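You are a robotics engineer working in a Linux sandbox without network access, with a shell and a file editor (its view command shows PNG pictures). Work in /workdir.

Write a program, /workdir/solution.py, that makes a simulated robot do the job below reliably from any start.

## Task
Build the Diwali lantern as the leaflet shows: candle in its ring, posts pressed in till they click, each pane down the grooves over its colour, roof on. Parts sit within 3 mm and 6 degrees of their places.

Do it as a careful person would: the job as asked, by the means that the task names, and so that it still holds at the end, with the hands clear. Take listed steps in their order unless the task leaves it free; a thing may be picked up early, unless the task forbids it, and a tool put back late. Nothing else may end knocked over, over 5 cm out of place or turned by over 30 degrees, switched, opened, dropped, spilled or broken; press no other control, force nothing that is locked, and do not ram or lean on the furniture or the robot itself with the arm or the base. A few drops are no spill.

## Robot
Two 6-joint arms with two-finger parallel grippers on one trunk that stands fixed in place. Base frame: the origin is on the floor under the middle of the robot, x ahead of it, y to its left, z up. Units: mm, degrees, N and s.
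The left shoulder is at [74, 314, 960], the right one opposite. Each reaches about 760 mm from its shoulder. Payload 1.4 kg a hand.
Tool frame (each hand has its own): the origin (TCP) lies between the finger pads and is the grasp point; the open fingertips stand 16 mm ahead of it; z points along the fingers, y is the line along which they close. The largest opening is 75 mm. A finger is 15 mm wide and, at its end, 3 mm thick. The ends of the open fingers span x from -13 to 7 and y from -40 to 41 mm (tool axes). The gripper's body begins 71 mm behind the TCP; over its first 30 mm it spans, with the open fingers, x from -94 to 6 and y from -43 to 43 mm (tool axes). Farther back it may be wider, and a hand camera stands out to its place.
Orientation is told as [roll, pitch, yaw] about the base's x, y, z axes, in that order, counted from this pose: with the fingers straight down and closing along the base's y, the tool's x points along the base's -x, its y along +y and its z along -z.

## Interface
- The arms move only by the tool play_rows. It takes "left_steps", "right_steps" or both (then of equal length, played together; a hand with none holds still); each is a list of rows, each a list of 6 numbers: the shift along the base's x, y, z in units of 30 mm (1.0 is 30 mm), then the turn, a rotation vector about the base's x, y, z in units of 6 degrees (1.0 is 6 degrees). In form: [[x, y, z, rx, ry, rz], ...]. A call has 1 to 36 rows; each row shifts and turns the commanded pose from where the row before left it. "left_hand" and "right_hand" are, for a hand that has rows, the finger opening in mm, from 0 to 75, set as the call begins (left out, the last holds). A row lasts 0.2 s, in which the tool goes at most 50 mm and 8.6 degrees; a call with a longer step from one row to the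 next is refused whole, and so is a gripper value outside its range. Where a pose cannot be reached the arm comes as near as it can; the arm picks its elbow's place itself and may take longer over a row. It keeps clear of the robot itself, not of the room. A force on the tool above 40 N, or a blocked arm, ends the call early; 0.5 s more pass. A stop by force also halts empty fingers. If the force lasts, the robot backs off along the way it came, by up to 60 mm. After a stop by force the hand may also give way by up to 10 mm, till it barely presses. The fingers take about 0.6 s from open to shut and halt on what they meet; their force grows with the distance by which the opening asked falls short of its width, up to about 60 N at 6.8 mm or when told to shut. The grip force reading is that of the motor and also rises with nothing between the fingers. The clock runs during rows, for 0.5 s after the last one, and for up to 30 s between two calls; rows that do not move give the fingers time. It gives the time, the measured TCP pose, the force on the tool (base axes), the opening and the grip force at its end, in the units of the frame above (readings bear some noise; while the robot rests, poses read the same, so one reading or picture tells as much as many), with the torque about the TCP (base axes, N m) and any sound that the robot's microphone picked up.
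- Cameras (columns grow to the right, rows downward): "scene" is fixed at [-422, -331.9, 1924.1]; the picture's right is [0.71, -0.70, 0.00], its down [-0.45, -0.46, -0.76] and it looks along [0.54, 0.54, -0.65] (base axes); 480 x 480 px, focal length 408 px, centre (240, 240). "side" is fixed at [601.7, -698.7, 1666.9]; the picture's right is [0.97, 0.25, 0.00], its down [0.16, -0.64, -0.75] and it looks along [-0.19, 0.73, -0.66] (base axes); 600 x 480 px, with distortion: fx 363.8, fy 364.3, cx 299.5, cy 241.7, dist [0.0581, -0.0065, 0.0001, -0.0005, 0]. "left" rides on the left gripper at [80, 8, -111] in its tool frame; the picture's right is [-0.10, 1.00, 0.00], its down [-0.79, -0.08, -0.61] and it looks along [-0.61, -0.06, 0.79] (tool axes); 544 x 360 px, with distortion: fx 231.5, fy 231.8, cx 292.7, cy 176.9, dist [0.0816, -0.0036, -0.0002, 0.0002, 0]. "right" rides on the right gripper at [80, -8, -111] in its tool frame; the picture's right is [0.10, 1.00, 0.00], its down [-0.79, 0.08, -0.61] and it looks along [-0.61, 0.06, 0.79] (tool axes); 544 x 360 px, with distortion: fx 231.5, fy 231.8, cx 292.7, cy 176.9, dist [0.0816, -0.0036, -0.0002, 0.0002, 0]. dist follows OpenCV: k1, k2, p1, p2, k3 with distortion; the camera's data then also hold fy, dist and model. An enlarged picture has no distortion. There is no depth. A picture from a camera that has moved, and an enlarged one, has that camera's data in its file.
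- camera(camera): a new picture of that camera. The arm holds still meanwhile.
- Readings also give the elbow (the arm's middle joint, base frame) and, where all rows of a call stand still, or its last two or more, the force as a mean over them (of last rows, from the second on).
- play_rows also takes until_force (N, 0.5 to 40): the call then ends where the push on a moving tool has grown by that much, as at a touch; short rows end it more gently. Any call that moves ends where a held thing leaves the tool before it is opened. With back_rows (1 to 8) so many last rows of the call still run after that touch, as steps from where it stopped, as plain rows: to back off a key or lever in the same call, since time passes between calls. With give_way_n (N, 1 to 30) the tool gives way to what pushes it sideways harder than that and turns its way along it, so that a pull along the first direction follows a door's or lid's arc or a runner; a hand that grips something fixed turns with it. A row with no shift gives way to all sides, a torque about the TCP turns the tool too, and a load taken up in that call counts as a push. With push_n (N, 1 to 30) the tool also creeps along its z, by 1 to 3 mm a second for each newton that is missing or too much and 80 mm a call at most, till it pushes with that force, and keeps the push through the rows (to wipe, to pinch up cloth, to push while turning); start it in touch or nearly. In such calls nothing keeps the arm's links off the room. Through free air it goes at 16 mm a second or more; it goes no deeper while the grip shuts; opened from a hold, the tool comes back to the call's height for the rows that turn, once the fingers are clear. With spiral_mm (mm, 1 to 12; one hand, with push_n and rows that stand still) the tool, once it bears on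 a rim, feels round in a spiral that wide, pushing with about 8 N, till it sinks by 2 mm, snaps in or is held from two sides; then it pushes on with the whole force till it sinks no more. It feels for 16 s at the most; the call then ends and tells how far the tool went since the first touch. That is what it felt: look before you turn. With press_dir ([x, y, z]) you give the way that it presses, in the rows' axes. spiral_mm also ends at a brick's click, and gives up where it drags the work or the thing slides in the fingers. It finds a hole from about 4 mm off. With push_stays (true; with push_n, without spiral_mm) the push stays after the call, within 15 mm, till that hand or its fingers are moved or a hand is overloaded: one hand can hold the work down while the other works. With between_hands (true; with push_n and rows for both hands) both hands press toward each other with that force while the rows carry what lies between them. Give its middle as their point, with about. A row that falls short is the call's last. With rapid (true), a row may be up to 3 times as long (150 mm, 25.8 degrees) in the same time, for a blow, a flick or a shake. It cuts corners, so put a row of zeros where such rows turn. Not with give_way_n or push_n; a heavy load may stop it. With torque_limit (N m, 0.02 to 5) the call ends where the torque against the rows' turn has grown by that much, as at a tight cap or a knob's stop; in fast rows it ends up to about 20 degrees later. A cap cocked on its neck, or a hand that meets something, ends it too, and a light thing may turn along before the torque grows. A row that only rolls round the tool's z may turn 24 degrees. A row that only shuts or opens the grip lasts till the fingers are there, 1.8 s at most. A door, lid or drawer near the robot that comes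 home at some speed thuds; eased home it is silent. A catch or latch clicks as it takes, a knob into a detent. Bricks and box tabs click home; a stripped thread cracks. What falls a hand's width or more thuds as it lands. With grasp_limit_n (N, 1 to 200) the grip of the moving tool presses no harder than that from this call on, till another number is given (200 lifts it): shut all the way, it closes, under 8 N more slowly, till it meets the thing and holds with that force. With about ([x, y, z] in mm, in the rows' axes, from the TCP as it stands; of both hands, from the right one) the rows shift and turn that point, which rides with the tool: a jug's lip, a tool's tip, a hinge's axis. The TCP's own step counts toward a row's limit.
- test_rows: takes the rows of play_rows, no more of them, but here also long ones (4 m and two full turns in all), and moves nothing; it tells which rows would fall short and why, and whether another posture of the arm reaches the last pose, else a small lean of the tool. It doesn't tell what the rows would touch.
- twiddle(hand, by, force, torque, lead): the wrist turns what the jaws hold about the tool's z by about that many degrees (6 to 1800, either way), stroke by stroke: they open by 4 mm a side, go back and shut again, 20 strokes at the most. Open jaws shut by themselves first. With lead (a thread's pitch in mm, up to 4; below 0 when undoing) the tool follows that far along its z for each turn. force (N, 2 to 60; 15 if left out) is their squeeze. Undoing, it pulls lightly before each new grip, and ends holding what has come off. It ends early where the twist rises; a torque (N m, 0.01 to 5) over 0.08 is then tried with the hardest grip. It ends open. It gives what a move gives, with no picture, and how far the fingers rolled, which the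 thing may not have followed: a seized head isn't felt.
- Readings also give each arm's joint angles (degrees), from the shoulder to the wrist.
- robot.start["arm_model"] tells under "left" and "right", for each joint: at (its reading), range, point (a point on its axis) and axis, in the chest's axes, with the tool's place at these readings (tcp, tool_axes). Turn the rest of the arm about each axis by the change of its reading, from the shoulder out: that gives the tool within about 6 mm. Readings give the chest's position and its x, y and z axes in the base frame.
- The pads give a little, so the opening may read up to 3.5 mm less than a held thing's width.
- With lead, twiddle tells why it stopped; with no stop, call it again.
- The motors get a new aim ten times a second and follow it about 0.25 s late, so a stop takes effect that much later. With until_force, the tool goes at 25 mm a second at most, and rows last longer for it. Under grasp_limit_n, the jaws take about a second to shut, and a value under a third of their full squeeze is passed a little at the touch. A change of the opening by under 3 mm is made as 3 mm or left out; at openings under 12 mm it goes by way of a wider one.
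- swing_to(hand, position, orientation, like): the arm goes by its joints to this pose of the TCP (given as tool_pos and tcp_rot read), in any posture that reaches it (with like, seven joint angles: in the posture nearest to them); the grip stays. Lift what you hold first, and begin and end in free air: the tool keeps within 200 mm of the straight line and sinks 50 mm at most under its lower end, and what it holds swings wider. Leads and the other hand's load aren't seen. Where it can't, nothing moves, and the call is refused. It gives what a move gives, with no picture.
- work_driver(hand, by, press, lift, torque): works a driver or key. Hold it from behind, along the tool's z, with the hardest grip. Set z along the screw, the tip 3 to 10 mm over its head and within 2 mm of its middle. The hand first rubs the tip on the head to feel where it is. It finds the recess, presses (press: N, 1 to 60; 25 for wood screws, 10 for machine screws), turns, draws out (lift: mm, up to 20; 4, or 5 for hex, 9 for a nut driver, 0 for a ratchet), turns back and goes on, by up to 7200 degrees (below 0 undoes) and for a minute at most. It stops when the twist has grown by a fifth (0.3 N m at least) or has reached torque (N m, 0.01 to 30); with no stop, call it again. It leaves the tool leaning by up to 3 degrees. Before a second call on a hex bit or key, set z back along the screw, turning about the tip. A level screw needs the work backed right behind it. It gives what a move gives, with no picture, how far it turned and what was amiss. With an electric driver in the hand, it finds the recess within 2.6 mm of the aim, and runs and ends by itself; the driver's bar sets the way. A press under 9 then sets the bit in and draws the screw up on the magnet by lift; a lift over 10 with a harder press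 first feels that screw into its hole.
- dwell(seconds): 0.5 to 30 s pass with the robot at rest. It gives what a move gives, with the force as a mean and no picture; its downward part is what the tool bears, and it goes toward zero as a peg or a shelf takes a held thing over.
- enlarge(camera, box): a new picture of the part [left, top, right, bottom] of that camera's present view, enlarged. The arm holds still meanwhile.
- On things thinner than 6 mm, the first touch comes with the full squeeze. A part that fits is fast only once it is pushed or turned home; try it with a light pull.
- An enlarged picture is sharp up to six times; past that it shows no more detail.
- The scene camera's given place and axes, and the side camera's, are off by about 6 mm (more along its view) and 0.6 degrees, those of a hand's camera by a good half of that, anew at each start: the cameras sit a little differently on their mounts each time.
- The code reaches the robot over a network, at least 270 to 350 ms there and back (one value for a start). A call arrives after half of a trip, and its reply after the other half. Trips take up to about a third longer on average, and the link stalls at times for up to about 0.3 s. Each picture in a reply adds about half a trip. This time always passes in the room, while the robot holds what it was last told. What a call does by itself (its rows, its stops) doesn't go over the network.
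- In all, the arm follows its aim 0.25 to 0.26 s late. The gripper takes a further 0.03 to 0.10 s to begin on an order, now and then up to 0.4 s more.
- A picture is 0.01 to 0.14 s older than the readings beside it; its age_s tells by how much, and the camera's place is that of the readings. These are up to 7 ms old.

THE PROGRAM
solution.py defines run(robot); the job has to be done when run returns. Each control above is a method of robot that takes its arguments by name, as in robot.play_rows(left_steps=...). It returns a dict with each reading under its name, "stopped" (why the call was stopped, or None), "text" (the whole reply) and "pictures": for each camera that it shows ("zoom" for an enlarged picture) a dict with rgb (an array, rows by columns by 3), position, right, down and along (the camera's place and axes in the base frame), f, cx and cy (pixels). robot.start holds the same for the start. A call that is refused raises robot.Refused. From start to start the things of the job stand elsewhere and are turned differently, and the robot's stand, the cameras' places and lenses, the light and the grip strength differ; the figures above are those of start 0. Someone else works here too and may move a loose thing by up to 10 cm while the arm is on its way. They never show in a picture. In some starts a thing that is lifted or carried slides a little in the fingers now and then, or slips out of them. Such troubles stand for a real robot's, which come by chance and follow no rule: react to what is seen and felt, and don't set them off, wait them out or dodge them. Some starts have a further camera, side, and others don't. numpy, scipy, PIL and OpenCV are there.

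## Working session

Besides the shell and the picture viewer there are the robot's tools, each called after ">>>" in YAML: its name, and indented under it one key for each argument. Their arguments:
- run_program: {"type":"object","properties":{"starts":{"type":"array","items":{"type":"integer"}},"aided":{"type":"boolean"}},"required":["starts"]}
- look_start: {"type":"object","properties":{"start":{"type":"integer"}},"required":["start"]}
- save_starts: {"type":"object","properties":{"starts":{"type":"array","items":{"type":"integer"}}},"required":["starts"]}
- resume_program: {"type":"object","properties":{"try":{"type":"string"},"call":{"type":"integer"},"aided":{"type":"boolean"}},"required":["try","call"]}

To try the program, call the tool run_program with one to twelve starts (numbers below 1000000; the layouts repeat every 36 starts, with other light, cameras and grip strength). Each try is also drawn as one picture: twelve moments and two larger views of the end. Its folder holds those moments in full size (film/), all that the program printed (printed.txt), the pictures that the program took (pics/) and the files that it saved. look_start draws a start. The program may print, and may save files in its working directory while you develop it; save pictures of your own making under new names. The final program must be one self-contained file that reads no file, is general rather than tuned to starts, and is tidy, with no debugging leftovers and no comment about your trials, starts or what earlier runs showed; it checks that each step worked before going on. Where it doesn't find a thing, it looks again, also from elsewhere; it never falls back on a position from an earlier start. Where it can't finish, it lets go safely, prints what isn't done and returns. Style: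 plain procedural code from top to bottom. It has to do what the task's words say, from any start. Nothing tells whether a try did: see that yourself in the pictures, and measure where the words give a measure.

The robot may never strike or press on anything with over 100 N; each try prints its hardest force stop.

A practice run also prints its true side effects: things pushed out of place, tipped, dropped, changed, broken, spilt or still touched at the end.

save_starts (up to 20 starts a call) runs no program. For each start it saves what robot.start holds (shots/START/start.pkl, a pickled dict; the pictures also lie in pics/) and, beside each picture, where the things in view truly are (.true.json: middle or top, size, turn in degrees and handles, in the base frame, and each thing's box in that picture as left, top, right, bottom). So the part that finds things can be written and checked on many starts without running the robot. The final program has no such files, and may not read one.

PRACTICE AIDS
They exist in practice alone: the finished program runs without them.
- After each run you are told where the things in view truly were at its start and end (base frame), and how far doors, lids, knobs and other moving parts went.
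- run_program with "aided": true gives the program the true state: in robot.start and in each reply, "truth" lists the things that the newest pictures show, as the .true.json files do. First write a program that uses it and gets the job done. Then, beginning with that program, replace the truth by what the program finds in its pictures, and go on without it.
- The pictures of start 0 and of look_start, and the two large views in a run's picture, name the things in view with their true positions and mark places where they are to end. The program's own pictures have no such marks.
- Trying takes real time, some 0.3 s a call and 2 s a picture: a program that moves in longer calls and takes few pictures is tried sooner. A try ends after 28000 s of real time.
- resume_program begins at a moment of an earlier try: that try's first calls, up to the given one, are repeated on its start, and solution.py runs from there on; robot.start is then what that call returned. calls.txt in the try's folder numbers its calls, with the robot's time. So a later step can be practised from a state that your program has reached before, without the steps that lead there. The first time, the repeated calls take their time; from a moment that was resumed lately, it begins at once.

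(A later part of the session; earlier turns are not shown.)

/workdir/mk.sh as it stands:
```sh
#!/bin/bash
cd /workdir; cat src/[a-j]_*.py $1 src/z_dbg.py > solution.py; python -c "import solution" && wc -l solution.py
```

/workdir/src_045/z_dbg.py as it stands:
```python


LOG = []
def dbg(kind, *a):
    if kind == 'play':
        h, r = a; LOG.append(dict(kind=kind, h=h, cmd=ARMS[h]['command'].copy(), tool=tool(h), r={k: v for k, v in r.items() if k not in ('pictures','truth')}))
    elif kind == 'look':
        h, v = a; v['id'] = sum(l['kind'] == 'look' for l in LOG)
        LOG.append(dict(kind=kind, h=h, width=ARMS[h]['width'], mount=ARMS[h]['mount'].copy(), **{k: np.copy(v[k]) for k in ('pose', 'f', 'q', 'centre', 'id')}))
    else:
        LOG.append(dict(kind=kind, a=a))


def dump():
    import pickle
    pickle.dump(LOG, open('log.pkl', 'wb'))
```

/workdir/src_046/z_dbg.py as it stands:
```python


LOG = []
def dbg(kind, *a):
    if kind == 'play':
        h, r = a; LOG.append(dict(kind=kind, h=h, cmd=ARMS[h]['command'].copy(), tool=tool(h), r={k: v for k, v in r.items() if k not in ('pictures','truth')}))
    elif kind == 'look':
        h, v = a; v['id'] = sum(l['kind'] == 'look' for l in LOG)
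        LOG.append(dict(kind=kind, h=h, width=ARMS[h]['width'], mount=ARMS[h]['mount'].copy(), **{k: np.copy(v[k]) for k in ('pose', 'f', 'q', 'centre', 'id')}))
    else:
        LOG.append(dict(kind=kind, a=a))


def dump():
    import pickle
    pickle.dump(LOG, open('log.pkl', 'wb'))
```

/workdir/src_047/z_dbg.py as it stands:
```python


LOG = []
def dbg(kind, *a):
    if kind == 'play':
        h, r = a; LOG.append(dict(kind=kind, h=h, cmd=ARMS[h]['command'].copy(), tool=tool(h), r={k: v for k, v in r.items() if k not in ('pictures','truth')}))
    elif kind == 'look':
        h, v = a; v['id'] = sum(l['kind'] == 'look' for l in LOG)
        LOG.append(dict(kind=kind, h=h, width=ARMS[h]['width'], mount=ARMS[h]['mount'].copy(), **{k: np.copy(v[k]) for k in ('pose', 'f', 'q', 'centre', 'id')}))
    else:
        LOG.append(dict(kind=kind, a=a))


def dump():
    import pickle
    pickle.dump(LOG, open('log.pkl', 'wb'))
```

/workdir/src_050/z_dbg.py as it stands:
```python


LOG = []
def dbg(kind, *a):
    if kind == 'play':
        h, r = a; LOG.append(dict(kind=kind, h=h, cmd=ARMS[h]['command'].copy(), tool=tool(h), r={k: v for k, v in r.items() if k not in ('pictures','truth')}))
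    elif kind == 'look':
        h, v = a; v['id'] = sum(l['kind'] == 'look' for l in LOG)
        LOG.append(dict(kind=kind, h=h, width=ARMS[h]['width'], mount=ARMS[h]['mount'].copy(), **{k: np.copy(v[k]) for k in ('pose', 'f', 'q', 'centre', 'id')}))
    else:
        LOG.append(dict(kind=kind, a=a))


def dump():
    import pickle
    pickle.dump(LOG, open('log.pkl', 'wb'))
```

```bash
cd /workdir && ls && ls src && ./mk.sh && wc -l solution.py
```

```text
basefit.py
dev.py
devlib.py
final.py
final_out.py
good_028.py
good_031.py
kin.py
lay.py
lib0.py
lib1.py
lib2.py
mk.sh
mont.py
new1.py
new2.py
p1.py
p2.py
p3.py
p4.py
p5.py
pics
probe_hand.py
probe_pics.py
probe_zoom.py
px.py
px.tmp
px2.py
px3.py
px4.py
runs
shots
show.py
solution.py
src
src_036
src_038
src_042
src_044
src_045
src_046
src_047
src_050
src_old1
start0
sub.py
t1.py
t10.py
t100.py
t101.py
t102.py
t103.py
t104.py
t105.py
t11.py
t12.py
t13.py
t14.py
t15.py
t16.py
t17.py
t18.py
t19.py
t2.py
t20.py
t21.py
t22.py
t23.py
t24.py
t25.py
t26.py
t27.py
t28.py
t29.py
t3.py
t30.py
t31.py
t32.py
t33.py
t34.py
t4.py
t40.py
t41.py
t42.py
t43.py
t44.py
t45.py
t46.py
t47.py
t48.py
t49.py
t5.py
t50.py
t51.py
t52.py
t53.py
t54.py
t55.py
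t56.py
t57.py
t58.py
t6.py
t60.py
t61.py
t62.py
t63.py
t64.py
t65.py
t66.py
t67.py
t68.py
t69.py
t7.py
t70.py
t71.py
t72.py
t73.py
t74.py
t75.py
t76.py
t77.py
t78.py
t79.py
t8.py
t80.py
t81.py
t82.py
t83.py
t84.py
t85.py
t86.py
t87.py
t88.py
t89.py
t9.py
t90.py
t91.py
t92.py
t93.py
t94.py
t95.py
t96.py
t97.py
t98.py
t99.py
v
wrap.py
a_geom.py
b_arm.py
c_vision.py
d_models.py
e_find.py
f_calib.py
g_plan.py
h_handle.py
i_survey.py
i_troubles.py
j_job.py
z_dbg.py
1954 solution.py
1954 solution.py
```

>>> run_program:
  starts: [188,175,122,62]

```text
start 188: the program ran to its end; ended at 969 s after 521 calls; force stops 0; side effects: none; picture: runs/051_start188/film.png
truly, at the start (base frame, mm): lantern base middle [491.0, 90.0, 764.0], turned -94.0 degrees; battery candle middle [476.0, 338.0, 784.0], turned -105.0 degrees; pink lantern pane middle [394.0, -147.0, 807.0], turned -90.0 degrees; yellow lantern pane middle [494.0, -147.0, 807.0], turned -90.0 degrees; green lantern pane middle [544.0, -147.0, 807.0], turned -90.0 degrees; pink lantern pane middle [594.0, -147.0, 807.0], turned -90.0 degrees; yellow lantern pane middle [644.0, -147.0, 807.0], turned -90.0 degrees; green lantern pane middle [444.0, -147.0, 807.0], turned -90.0 degrees; lantern roof middle [434.0, -329.0, 790.0], turned 70.0 degrees; lantern post middle [449.0, 188.0, 818.0], turned -90.0 degrees; lantern post middle [519.0, 188.0, 818.0], turned -90.0 degrees; lantern post middle [589.0, 188.0, 818.0], turned -90.0 degrees; lantern post middle [449.0, 248.0, 818.0], turned -90.0 degrees; lantern post middle [519.0, 248.0, 818.0], turned -90.0 degrees; lantern post middle [589.0, 248.0, 818.0], turned -90.0 degrees; cream parts board middle [519.0, 18.0, 759.0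], turned -90.0 degrees
truly, at the end (base frame, mm): lantern base middle [437.0, 7.0, 764.0], turned -86.0 degrees; battery candle middle [437.0, 8.0, 798.0], turned -147.0 degrees; pink lantern pane middle [383.0, 34.0, 821.0], turned -116.0 degrees; yellow lantern pane middle [386.0, -27.0, 821.0], turned -56.0 degrees; green lantern pane middle [432.0, 67.0, 821.0], turned 4.0 degrees; pink lantern pane middle [490.0, -20.0, 821.0], turned -116.0 degrees; yellow lantern pane middle [487.0, 41.0, 821.0], turned -56.0 degrees; green lantern pane middle [440.0, -53.0, 821.0], turned 4.0 degrees; lantern roof middle [437.0, 8.0, 907.0], turned 93.0 degrees; lantern post middle [506.0, 12.0, 818.0], turned -86.0 degrees; lantern post middle [468.0, 70.0, 818.0], turned -86.0 degrees; lantern post middle [398.0, 65.0, 818.0], turned -147.0 degrees; lantern post middle [475.0, -51.0, 818.0], turned -86.0 degrees; lantern post middle [406.0, -56.0, 818.0], turned -87.0 degrees; lantern post middle [367.0, 3.0, 818.0], turned -87.0 degrees; teacloth middle [545.0, 533.0, 768.0], its own corners [[512.0, 518.0, 745.0], [581.0, 462.0, 746.0], [625.0, 602.0, 746.0], [455.0, 585.0, 746.0]], 29% lying open
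Trying again: the post would not go in
The lantern is built.

start 175: the program ran to its end; ended at 771 s after 455 calls; force stops 0; side effects: none; picture: runs/051_start175/film.png
truly, at the start (base frame, mm): lantern base middle [441.0, -64.0, 764.0], turned -153.0 degrees; battery candle middle [386.0, 266.0, 784.0], turned -151.0 degrees; pink lantern pane middle [346.0, -236.0, 807.0], turned -90.0 degrees; yellow lantern pane middle [446.0, -236.0, 807.0], turned -90.0 degrees; green lantern pane middle [496.0, -236.0, 807.0], turned -90.0 degrees; pink lantern pane middle [546.0, -236.0, 807.0], turned -90.0 degrees; yellow lantern pane middle [596.0, -236.0, 807.0], turned -90.0 degrees; green lantern pane middle [396.0, -236.0, 807.0], turned -90.0 degrees; lantern roof middle [372.0, -441.0, 790.0], turned 25.0 degrees; lantern post middle [401.0, 99.0, 818.0], turned -90.0 degrees; lantern post middle [471.0, 99.0, 818.0], turned -90.0 degrees; lantern post middle [541.0, 99.0, 818.0], turned -90.0 degrees; lantern post middle [401.0, 159.0, 818.0], turned -90.0 degrees; lantern post middle [471.0, 159.0, 818.0], turned -90.0 degrees; lantern post middle [541.0, 159.0, 818.0], turned -90.0 degrees; teacloth middle [495.0, 433.0, 768.0], its own corners [[462.0, 418.0, 745.0], [531.0, 362.0, 746.0], [575.0, 502.0, 746.0], [405.0, 485.0, 746.0]], 29% lying open
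truly, at the end (base frame, mm): lantern base middle [391.0, -39.0, 764.0], turned -147.0 degrees; battery candle middle [391.0, -38.0, 798.0], turned 166.0 degrees; pink lantern pane middle [394.0, -100.0, 821.0], turned 3.0 degrees; yellow lantern pane middle [338.0, -11.0, 821.0], turned -117.0 degrees; green lantern pane middle [442.0, -5.0, 821.0], turned -57.0 degrees; pink lantern pane middle [388.0, 22.0, 821.0], turned 3.0 degrees; yellow lantern pane middle [445.0, -66.0, 821.0], turned -118.0 degrees; green lantern pane middle [340.0, -71.0, 821.0], turned -58.0 degrees; lantern roof middle [391.0, -38.0, 907.0], turned 93.0 degrees; lantern post middle [461.0, -35.0, 818.0], turned -87.0 degrees; lantern post middle [423.0, 24.0, 818.0], turned -88.0 degrees; lantern post middle [353.0, 20.0, 818.0], turned -88.0 degrees; lantern post middle [429.0, -98.0, 818.0], turned -27.0 degrees; lantern post middle [359.0, -101.0, 818.0], turned -87.0 degrees; lantern post middle [321.0, -42.0, 818.0], turned -88.0 degrees; teacloth middle [495.0, 433.0, 768.0], its own corners [[462.0, 418.0, 745.0], [531.0, 362.0, 746.0], [575.0, 502.0, 746.0], [405.0, 485.0, 746.0]], 29% lying open
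The lantern is built.

start 122: the program ran to its end; ended at 870 s after 470 calls; force stops 0; side effects: none; picture: runs/051_start122/film.png
truly, at the start (base frame, mm): lantern base middle [424.0, 33.0, 764.0], turned -76.0 degrees; battery candle middle [402.0, 285.0, 784.0], turned -37.0 degrees; pink lantern pane middle [346.0, -186.0, 807.0], turned -90.0 degrees; yellow lantern pane middle [446.0, -186.0, 807.0], turned -90.0 degrees; green lantern pane middle [496.0, -186.0, 807.0], turned -90.0 degrees; pink lantern pane middle [546.0, -186.0, 807.0], turned -90.0 degrees; yellow lantern pane middle [596.0, -186.0, 807.0], turned -90.0 degrees; green lantern pane middle [396.0, -186.0, 807.0], turned -90.0 degrees; lantern roof middle [510.0, -349.0, 790.0], turned 165.0 degrees; lantern post middle [401.0, 149.0, 818.0], turned -90.0 degrees; lantern post middle [471.0, 149.0, 818.0], turned -90.0 degrees; lantern post middle [541.0, 149.0, 818.0], turned -90.0 degrees; lantern post middle [401.0, 209.0, 818.0], turned -90.0 degrees; lantern post middle [471.0, 209.0, 818.0], turned -90.0 degrees; lantern post middle [541.0, 209.0, 818.0], turned -90.0 degrees; teacloth middle [495.0, 483.0, 768.0], its own corners [[462.0, 468.0, 745.0], [531.0, 412.0, 746.0], [575.0, 552.0, 746.0], [405.0, 535.0, 746.0]], 29% lying open
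truly, at the end (base frame, mm): lantern base middle [390.0, 6.0, 764.0], turned -86.0 degrees; battery candle middle [391.0, 6.0, 798.0], turned -125.0 degrees; pink lantern pane middle [335.0, 33.0, 821.0], turned -116.0 degrees; yellow lantern pane middle [339.0, -28.0, 821.0], turned -56.0 degrees; green lantern pane middle [386.0, 66.0, 821.0], turned 4.0 degrees; pink lantern pane middle [444.0, -20.0, 821.0], turned -116.0 degrees; yellow lantern pane middle [440.0, 40.0, 821.0], turned -56.0 degrees; green lantern pane middle [394.0, -54.0, 821.0], turned 4.0 degrees; lantern roof middle [390.0, 6.0, 907.0], turned -146.0 degrees; lantern post middle [460.0, 11.0, 818.0], turned -86.0 degrees; lantern post middle [421.0, 69.0, 818.0], turned -86.0 degrees; lantern post middle [351.0, 64.0, 818.0], turned -86.0 degrees; lantern post middle [429.0, -52.0, 818.0], turned -26.0 degrees; lantern post middle [359.0, -57.0, 818.0], turned -86.0 degrees; lantern post middle [320.0, 1.0, 818.0], turned -86.0 degrees; teacloth middle [495.0, 483.0, 768.0], its own corners [[462.0, 468.0, 745.0], [531.0, 412.0, 746.0], [575.0, 552.0, 746.0], [405.0, 535.0, 746.0]], 29% lying open
Trying again: a move was cut short: stopped in row 5 (right hand): the held thing left the tool; the commanded pose is now the measured one
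The lantern is built.

start 62: the program ran to its end; ended at 788 s after 453 calls; force stops 0; side effects: none; picture: runs/051_start62/film.png
truly, at the start (base frame, mm): lantern base middle [520.0, -14.0, 764.0], turned -172.0 degrees; battery candle middle [398.0, 326.0, 784.0], turned 80.0 degrees; pink lantern pane middle [346.0, -186.0, 807.0], turned -90.0 degrees; yellow lantern pane middle [446.0, -186.0, 807.0], turned -90.0 degrees; green lantern pane middle [496.0, -186.0, 807.0], turned -90.0 degrees; pink lantern pane middle [546.0, -186.0, 807.0], turned -90.0 degrees; yellow lantern pane middle [596.0, -186.0, 807.0], turned -90.0 degrees; green lantern pane middle [396.0, -186.0, 807.0], turned -90.0 degrees; lantern roof middle [468.0, -364.0, 790.0], turned -18.0 degrees; lantern post middle [401.0, 149.0, 818.0], turned -90.0 degrees; lantern post middle [471.0, 149.0, 818.0], turned -90.0 degrees; lantern post middle [541.0, 149.0, 818.0], turned -90.0 degrees; lantern post middle [401.0, 209.0, 818.0], turned -90.0 degrees; lantern post middle [471.0, 209.0, 818.0], turned -90.0 degrees; lantern post middle [541.0, 209.0, 818.0], turned -90.0 degrees; teacloth middle [495.0, 483.0, 768.0], its own corners [[462.0, 468.0, 745.0], [531.0, 412.0, 746.0], [575.0, 552.0, 746.0], [405.0, 535.0, 746.0]], 29% lying open
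truly, at the end (base frame, mm): lantern base middle [384.0, 6.0, 764.0], turned 159.0 degrees; battery candle middle [384.0, 6.0, 798.0], turned 43.0 degrees; pink lantern pane middle [336.0, -32.0, 821.0], turned -51.0 degrees; yellow lantern pane middle [393.0, -54.0, 821.0], turned 9.0 degrees; green lantern pane middle [440.0, -16.0, 821.0], turned -111.0 degrees; pink lantern pane middle [431.0, 44.0, 821.0], turned -51.0 degrees; yellow lantern pane middle [374.0, 66.0, 821.0], turned 9.0 degrees; green lantern pane middle [327.0, 28.0, 821.0], turned -111.0 degrees; lantern roof middle [383.0, 7.0, 907.0], turned 39.0 degrees; lantern post middle [453.0, 17.0, 818.0], turned -81.0 degrees; lantern post middle [409.0, 71.0, 818.0], turned -81.0 degrees; lantern post middle [340.0, 60.0, 818.0], turned -82.0 degrees; lantern post middle [427.0, -49.0, 818.0], turned -81.0 degrees; lantern post middle [358.0, -59.0, 818.0], turned -81.0 degrees; lantern post middle [314.0, -5.0, 818.0], turned -82.0 degrees; teacloth middle [495.0, 483.0, 768.0], its own corners [[462.0, 468.0, 745.0], [531.0, 412.0, 746.0], [575.0, 552.0, 746.0], [405.0, 535.0, 746.0]], 29% lying open
The lantern is built.
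```

View /workdir/runs/051_start188/film.png

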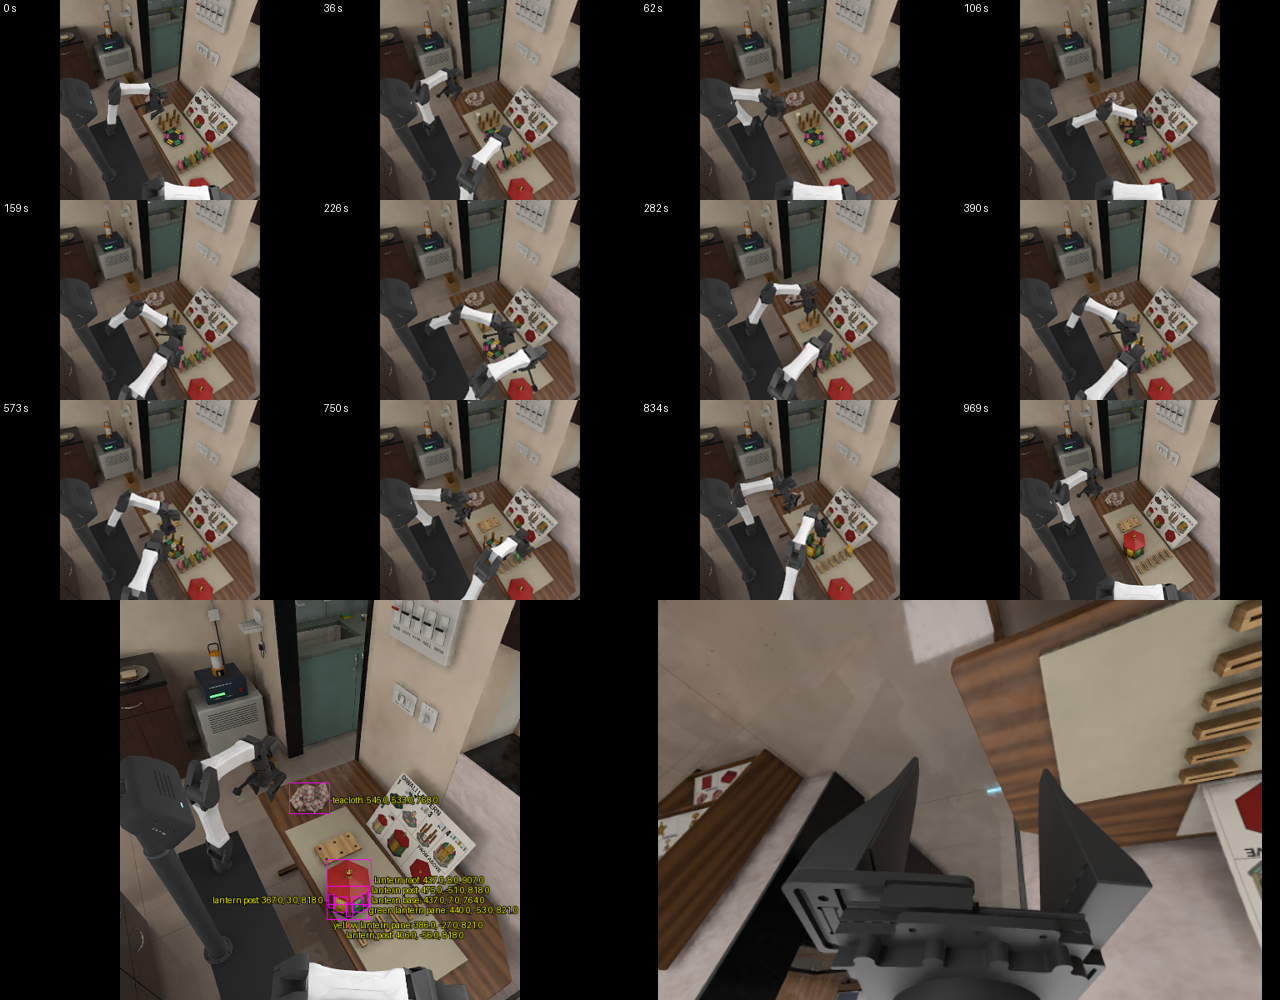

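```bash
cd /workdir && cat runs/051_start188/printed.txt | head -30; python show.py 051_start188 standing,retry,place,locate,plan 0 140 | cut -c1-260 | head -60
```

```text
Trying again: the post would not go in
The lantern is built.
56 plan base (25.0, 'left', 5, np.float64(-52.876306319741545)) P(486.4 83.6 768.5 y26.0 l0.0) P(429.6 -1.4 768.5 y33.9 l0.0)
58 standing base 26 P(486.4 83.6 768.5 y26.0 l0.0) P(485.8 82.6 768.8 y25.9 l0.2) 0.89
70 standing base 27 P(429.0 -2.0 768.5 y33.9 l0.0) P(429.2 -2.3 771.2 y33.2 l0.3) 0.90
71 plan candle 14.96 left 20 0
73 standing candle 28 P(473.0 332.0 754.5 y0.0 l0.0) P(473.0 333.7 753.8 y0.7 l0.9) 0.84
92 play left t169 [427.3   2.3 799.6] F [ 1.8 -0.7  1.2] w 36.9 stopped in row 3 (left hand): it sank and bears again, or is held from two sides; the commanded pose is now the measured one []
97 plan post 8.48 left 25 300
99 standing post 38 P(441.8 239.9 768.5 y30.4 l0.0) P(445.8 243.0 769.0 y29.9 l0.7) 0.77
120 play left t220 [464.3 -57.2 848.9] F [-4.1  2.8 19.5] w 19.2 None ['heard: snap']
125 plan post 14.88 left 25 300
127 standing post 48 P(442.2 179.9 768.5 y30.4 l0.0) P(445.6 182.1 768.3 y29.8 l0.5) 0.77
```

```bash
cd /workdir && cat show.py; python show.py 051_start188 retry 0 1000 | cut -c1-260; grep -n "" src/j_job.py | sed -n 1,260p
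```

```text
import sys,pickle,numpy as np,glob
np.set_printoptions(precision=1,suppress=True,linewidth=200)
exec(open('/workdir/src/a_geom.py').read())
d=sorted(glob.glob('/workdir/runs/'+sys.argv[1]+'*'))[0]; kinds=sys.argv[2].split(',') if len(sys.argv)>2 else None
L=pickle.load(open(d+'/log.pkl','rb')); n=0
def f(a):
    if isinstance(a,np.ndarray) and a.shape==(4,4): return 'P(%.1f %.1f %.1f y%.1f l%.1f)'%(*a[:3,3],yaw_of(a),lean_of(a))
    if isinstance(a,np.ndarray): return str(a.round(2)) if a.size<20 else '[%d rms %.2f]'%(a.size,np.sqrt((a**2).mean()))
    if isinstance(a,float): return '%.2f'%a
    return str(a)[:200]
lo,hi=(int(sys.argv[3]),int(sys.argv[4])) if len(sys.argv)>4 else (0,10**9)
for l in L:
    k=l['kind']
    if k in('play','look'): n+=1
    if not lo<=n<=hi: continue
    if k=='play':
        r=l['r']; h=l['h']
        if (kinds and 'play' in kinds) or r['stopped'] or 'heard' in r['text'] or 'out of reach' in r['text']:
            print(n,'play',h,'t%.0f'%r['time_s'],l['tool'][:3,3],'F',np.array(r[h+'_ft_force']),'w',r[h+'_grip_width'],r['stopped'],[x for x in r['text'].splitlines() if x.startswith('heard') or 'out of reach' in x])
    elif k=='look':
        if kinds and 'look' in kinds: print(n,'look',l['h'],l['id'])
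    elif k not in('truth','tag') and (not kinds or k in kinds or 'all' in kinds): print(n,k,*[f(a) for a in l['a']])
92 play left t169 [427.3   2.3 799.6] F [ 1.8 -0.7  1.2] w 36.9 stopped in row 3 (left hand): it sank and bears again, or is held from two sides; the commanded pose is now the measured one []
120 play left t220 [464.3 -57.2 848.9] F [-4.1  2.8 19.5] w 19.2 None ['heard: snap']
148 play left t271 [496.6   5.8 846.7] F [-4.3  1.9 19.8] w 19.2 None ['heard: snap']
172 play left t314 [396.4 -61.5 851.7] F [-0.7  0.3 14.2] w 19.2 None ['heard: snap']
200 play left t364 [458.3  64.3 848.2] F [-1.7  0.1 20.5] w 19.2 None ['heard: snap']
228 play left t414 [355.8  -2.3 849.7] F [-1.4  0.1 21.5] w 19.2 None ['heard: snap']
257 play left t477 [390.5  59.7 855.8] F [-0.6  0.9  0. ] w 19.2 stopped in row 3 (left hand): the force on the tool changed by as much as was asked; the commanded pose now lies on the row's line, as far along as the tool got []
270 play left t511 [391.4  59.5 855.7] F [ 0.9  0.9 -0.2] w 19.2 stopped in row 2 (left hand): the force on the tool changed by as much as was asked; the commanded pose now lies on the row's line, as far along as the tool got []
283 play left t545 [392.4  62.  855.7] F [ 0.5 -0.7 -1.2] w 19.2 stopped in row 2 (left hand): the force on the tool changed by as much as was asked; the commanded pose now lies on the row's line, as far along as the tool got []
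284 retry the post would not go in
303 play left t590 [390.8  62.6 843.1] F [-2.   1.2 13.9] w 19.2 None ['heard: snap']
1:# ---------------------------------------------------------------- the job
2:
3:def stand_back(robot):
4:    """Lifts both hands and what they hold clear of the parts and parks them, round each other if need be."""
5:    for hand in sorted(HANDS, key=lambda hand: ARMS[hand]["load"] is not None):
6:        part = ARMS[hand]["load"]
7:        height = safe_height() + (0 if part is None else part["grip"][2, 3] - KINDS[part["kind"]]["foot"] - 25)
8:        if tool(hand)[2, 3] < height:
9:            move(robot, hand, [shift(0, 0, 10) @ tool(hand), raised(hand, tool(hand), height)], 15)
10:        for _ in range(3):
11:            if tool(hand)[2, 3] < height - 20 or not move(robot, hand, [parking(hand)]):
12:                break
13:            away = tool(hand)[:2, 3] - tool(OTHER[hand])[:2, 3]
14:            move(robot, hand, [shift(*50 * away / norm(away), 0) @ tool(hand)])
15:
16:
17:def regroup(robot, trouble):
18:    """After a trouble: sees what the hands still hold, stands back, checks on the base and looks for what is lost."""
19:    print("Trying again:", trouble.args[0])
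20:    dbg("retry", trouble.args[0])  #DBG
21:    for part in trouble.args[1:]:
22:        part["state"] = "lost"
23:    for hand, arm in ARMS.items():
24:        part = arm["load"]
25:        glide(robot, hand, [arm["q"]] * 5)
26:        if part is not None and (part["kind"] == "base" or not holds(hand, part, part["grip"])):
27:            note_pose(part, standing(*tool(hand)[:2, 3], part["home"][2, 3], yaw_of(tool(hand) @ inv(part["grip"]))))
28:            let_go(robot, hand, part)
29:            part["state"] = "lost"
30:    stand_back(robot)
31:    for part in PARTS:
32:        if part["kind"] == "base" or part["state"] == "lost":
33:            find_again(robot, part)
34:
35:
36:def persist(robot, step, *args):
37:    """Does a step, and does it again after mending what went wrong."""
38:    for _ in range(5):
39:        try:
40:            return step(robot, *args)
41:        except (Trouble, robot.Refused) as trouble:
42:            regroup(robot, trouble if isinstance(trouble, Trouble) else Trouble(str(trouble)))
43:    step(robot, *args)
44:
45:
46:def centre_base(robot):
47:    """Brings the base to the free spot beside the pane row where both arms reach all round it best."""
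48:    base, panes = part_of("base"), [p for p in PARTS if p["kind"] == "pane"]
49:    row = standing(*np.mean([p["pose"][:3, 3] for p in panes], 0), yaw_of(panes[0]["pose"]))
50:    side = np.sign(apply(inv(row), base["pose"][:3, 3])[1])
51:    spots = apply(row, [(x, y * side, 0) for x in range(-85, 86, 5) for y in range(130, 260, 3)])[:, :2]
52:    keep = {"post": 130, "pane": 147, "candle": 125, "roof": 185}
53:    crowding = np.max([keep[p["kind"]] - norm(spots - p["pose"][:2, 3], axis=1) for p in PARTS if p is not base], 0)
54:    spot = spots[(norm(spots - (340, 0), axis=1) + 10 * np.maximum(crowding, 0)).argmin()]
55:    yaw = bearing("right", spot) - 5
56:    for _ in range(2):
57:        if norm(spot - base["pose"][:2, 3]) > 10 or abs(wrap(yaw - yaw_of(base["pose"]), 60)) > 7:
58:            move_base(robot, standing(*spot, 0, yaw))
59:
60:
61:def seats_for(part):
62:    """The free seats that the part may take: for posts the farthest from the arm first, for panes the nearest."""
63:    base = part_of("base")
64:    if part["kind"] in ("candle", "roof"):
65:        return [shift(0, 0, 103 if part["kind"] == "roof" else 0)]
66:    if part["kind"] == "post":
67:        seats = [shift(*socket) for socket in SOCKETS]
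68:    else:
69:        seats = [turn("z", 60 * k) @ shift(60.62, 0, 0) for k in range(6) if base["marks"][k] == part["colour"]]
70:    seats = [T for T in seats if all(p["seat"] is None or norm(p["seat"][:3, 3] - T[:3, 3]) > 5 for p in PARTS)]
71:    if not seats:
72:        raise Trouble("there is no free place for a %s pane" % part["colour"])
73:    shoulder = (60, 300 * np.sign(part["home"][1, 3] - base["pose"][1, 3]))
74:    return sorted(seats, key=lambda T: norm((base["pose"] @ T)[:2, 3] - shoulder), reverse=part["kind"] == "post")
75:
76:
77:def fit_part(robot, part):
78:    """Takes a part from wherever it is, gets it upright into a hand and puts it in."""
79:    seats, base = seats_for(part), part_of("base")
80:    if part["state"] == "dropped in":
81:        hand = max(HANDS, key=lambda hand: HANDS[hand] * part["pose"][1, 3])
82:        part["state"], ARMS[hand]["heard"] = "standing", ""
83:        seat = min(seats, key=lambda seat: norm(difference(base["pose"] @ seat, part["pose"])[:3]))
84:        make_sure(robot, hand, part, seat)
85:        return
86:    if holder(part) is None and part["state"] == "fallen":
87:        take_fallen(robot, part)
88:    elif holder(part) is None:
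89:        pick_up(robot, part, seats[0])
90:    if part["state"] == "fallen":
91:        set_upright(robot, part, [base["pose"] @ seat for seat in seats])
92:    hand, columns = holder(part), columns_of(standing_parts())
93:    rooms = [min(room_at(hand, part["kind"], base["pose"] @ seat, part["grip"], columns), 0) for seat in seats]
94:    put_in(robot, hand, part, seats[np.argmax(rooms)])
95:
96:
97:def put_back(robot, hand):
98:    """Sets what the hand holds down where it was taken from."""
99:    part = ARMS[hand]["load"]
100:    T, high = part["home"] @ part["grip"], safe_height() + 80
101:    if part["state"] == "fallen":
102:        T = shift(*part["lay"]) @ pointing(bearing(hand, part["lay"]), 0)
103:    move(robot, hand, [raised(hand, tool(hand), high), raised(hand, T, high), shift(0, 0, 35) @ T])
104:    land(robot, hand, T, 25, free=False)
105:    part["pose"] = T @ inv(part["grip"])
106:    let_go(robot, hand, part)
107:    stand_back(robot)
108:
109:
110:def run(robot):
111:    wake(robot)
112:    dbg("truth", robot.start.get("truth"))  #DBG
113:    try:
114:        survey(robot)
115:        persist(robot, centre_base)
116:        for kind in ("candle", "post", "pane", "roof"):
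117:            parts = [p for p in PARTS if p["kind"] == kind]
118:            for part in sorted(parts, key=lambda p: p["pose"][0, 3] - 0.3 * p["pose"][1, 3]):
119:                persist(robot, fit_part, part)
120:        print("The lantern is built.")
121:    except (Trouble, robot.Refused) as trouble:
122:        left = [p["kind"] for p in PARTS if p["seat"] is None]
123:        print("Stopped: %s. Not done: %s." % (trouble.args[0], ", ".join(left) or "all of the lantern"))
124:    finally:  #DBG
125:        dump()  #DBG
126:    stand_back(robot)
127:    for hand in HANDS:
128:        if ARMS[hand]["load"] is not None:
129:            put_back(robot, hand)
130:    dump()  #DBG
```

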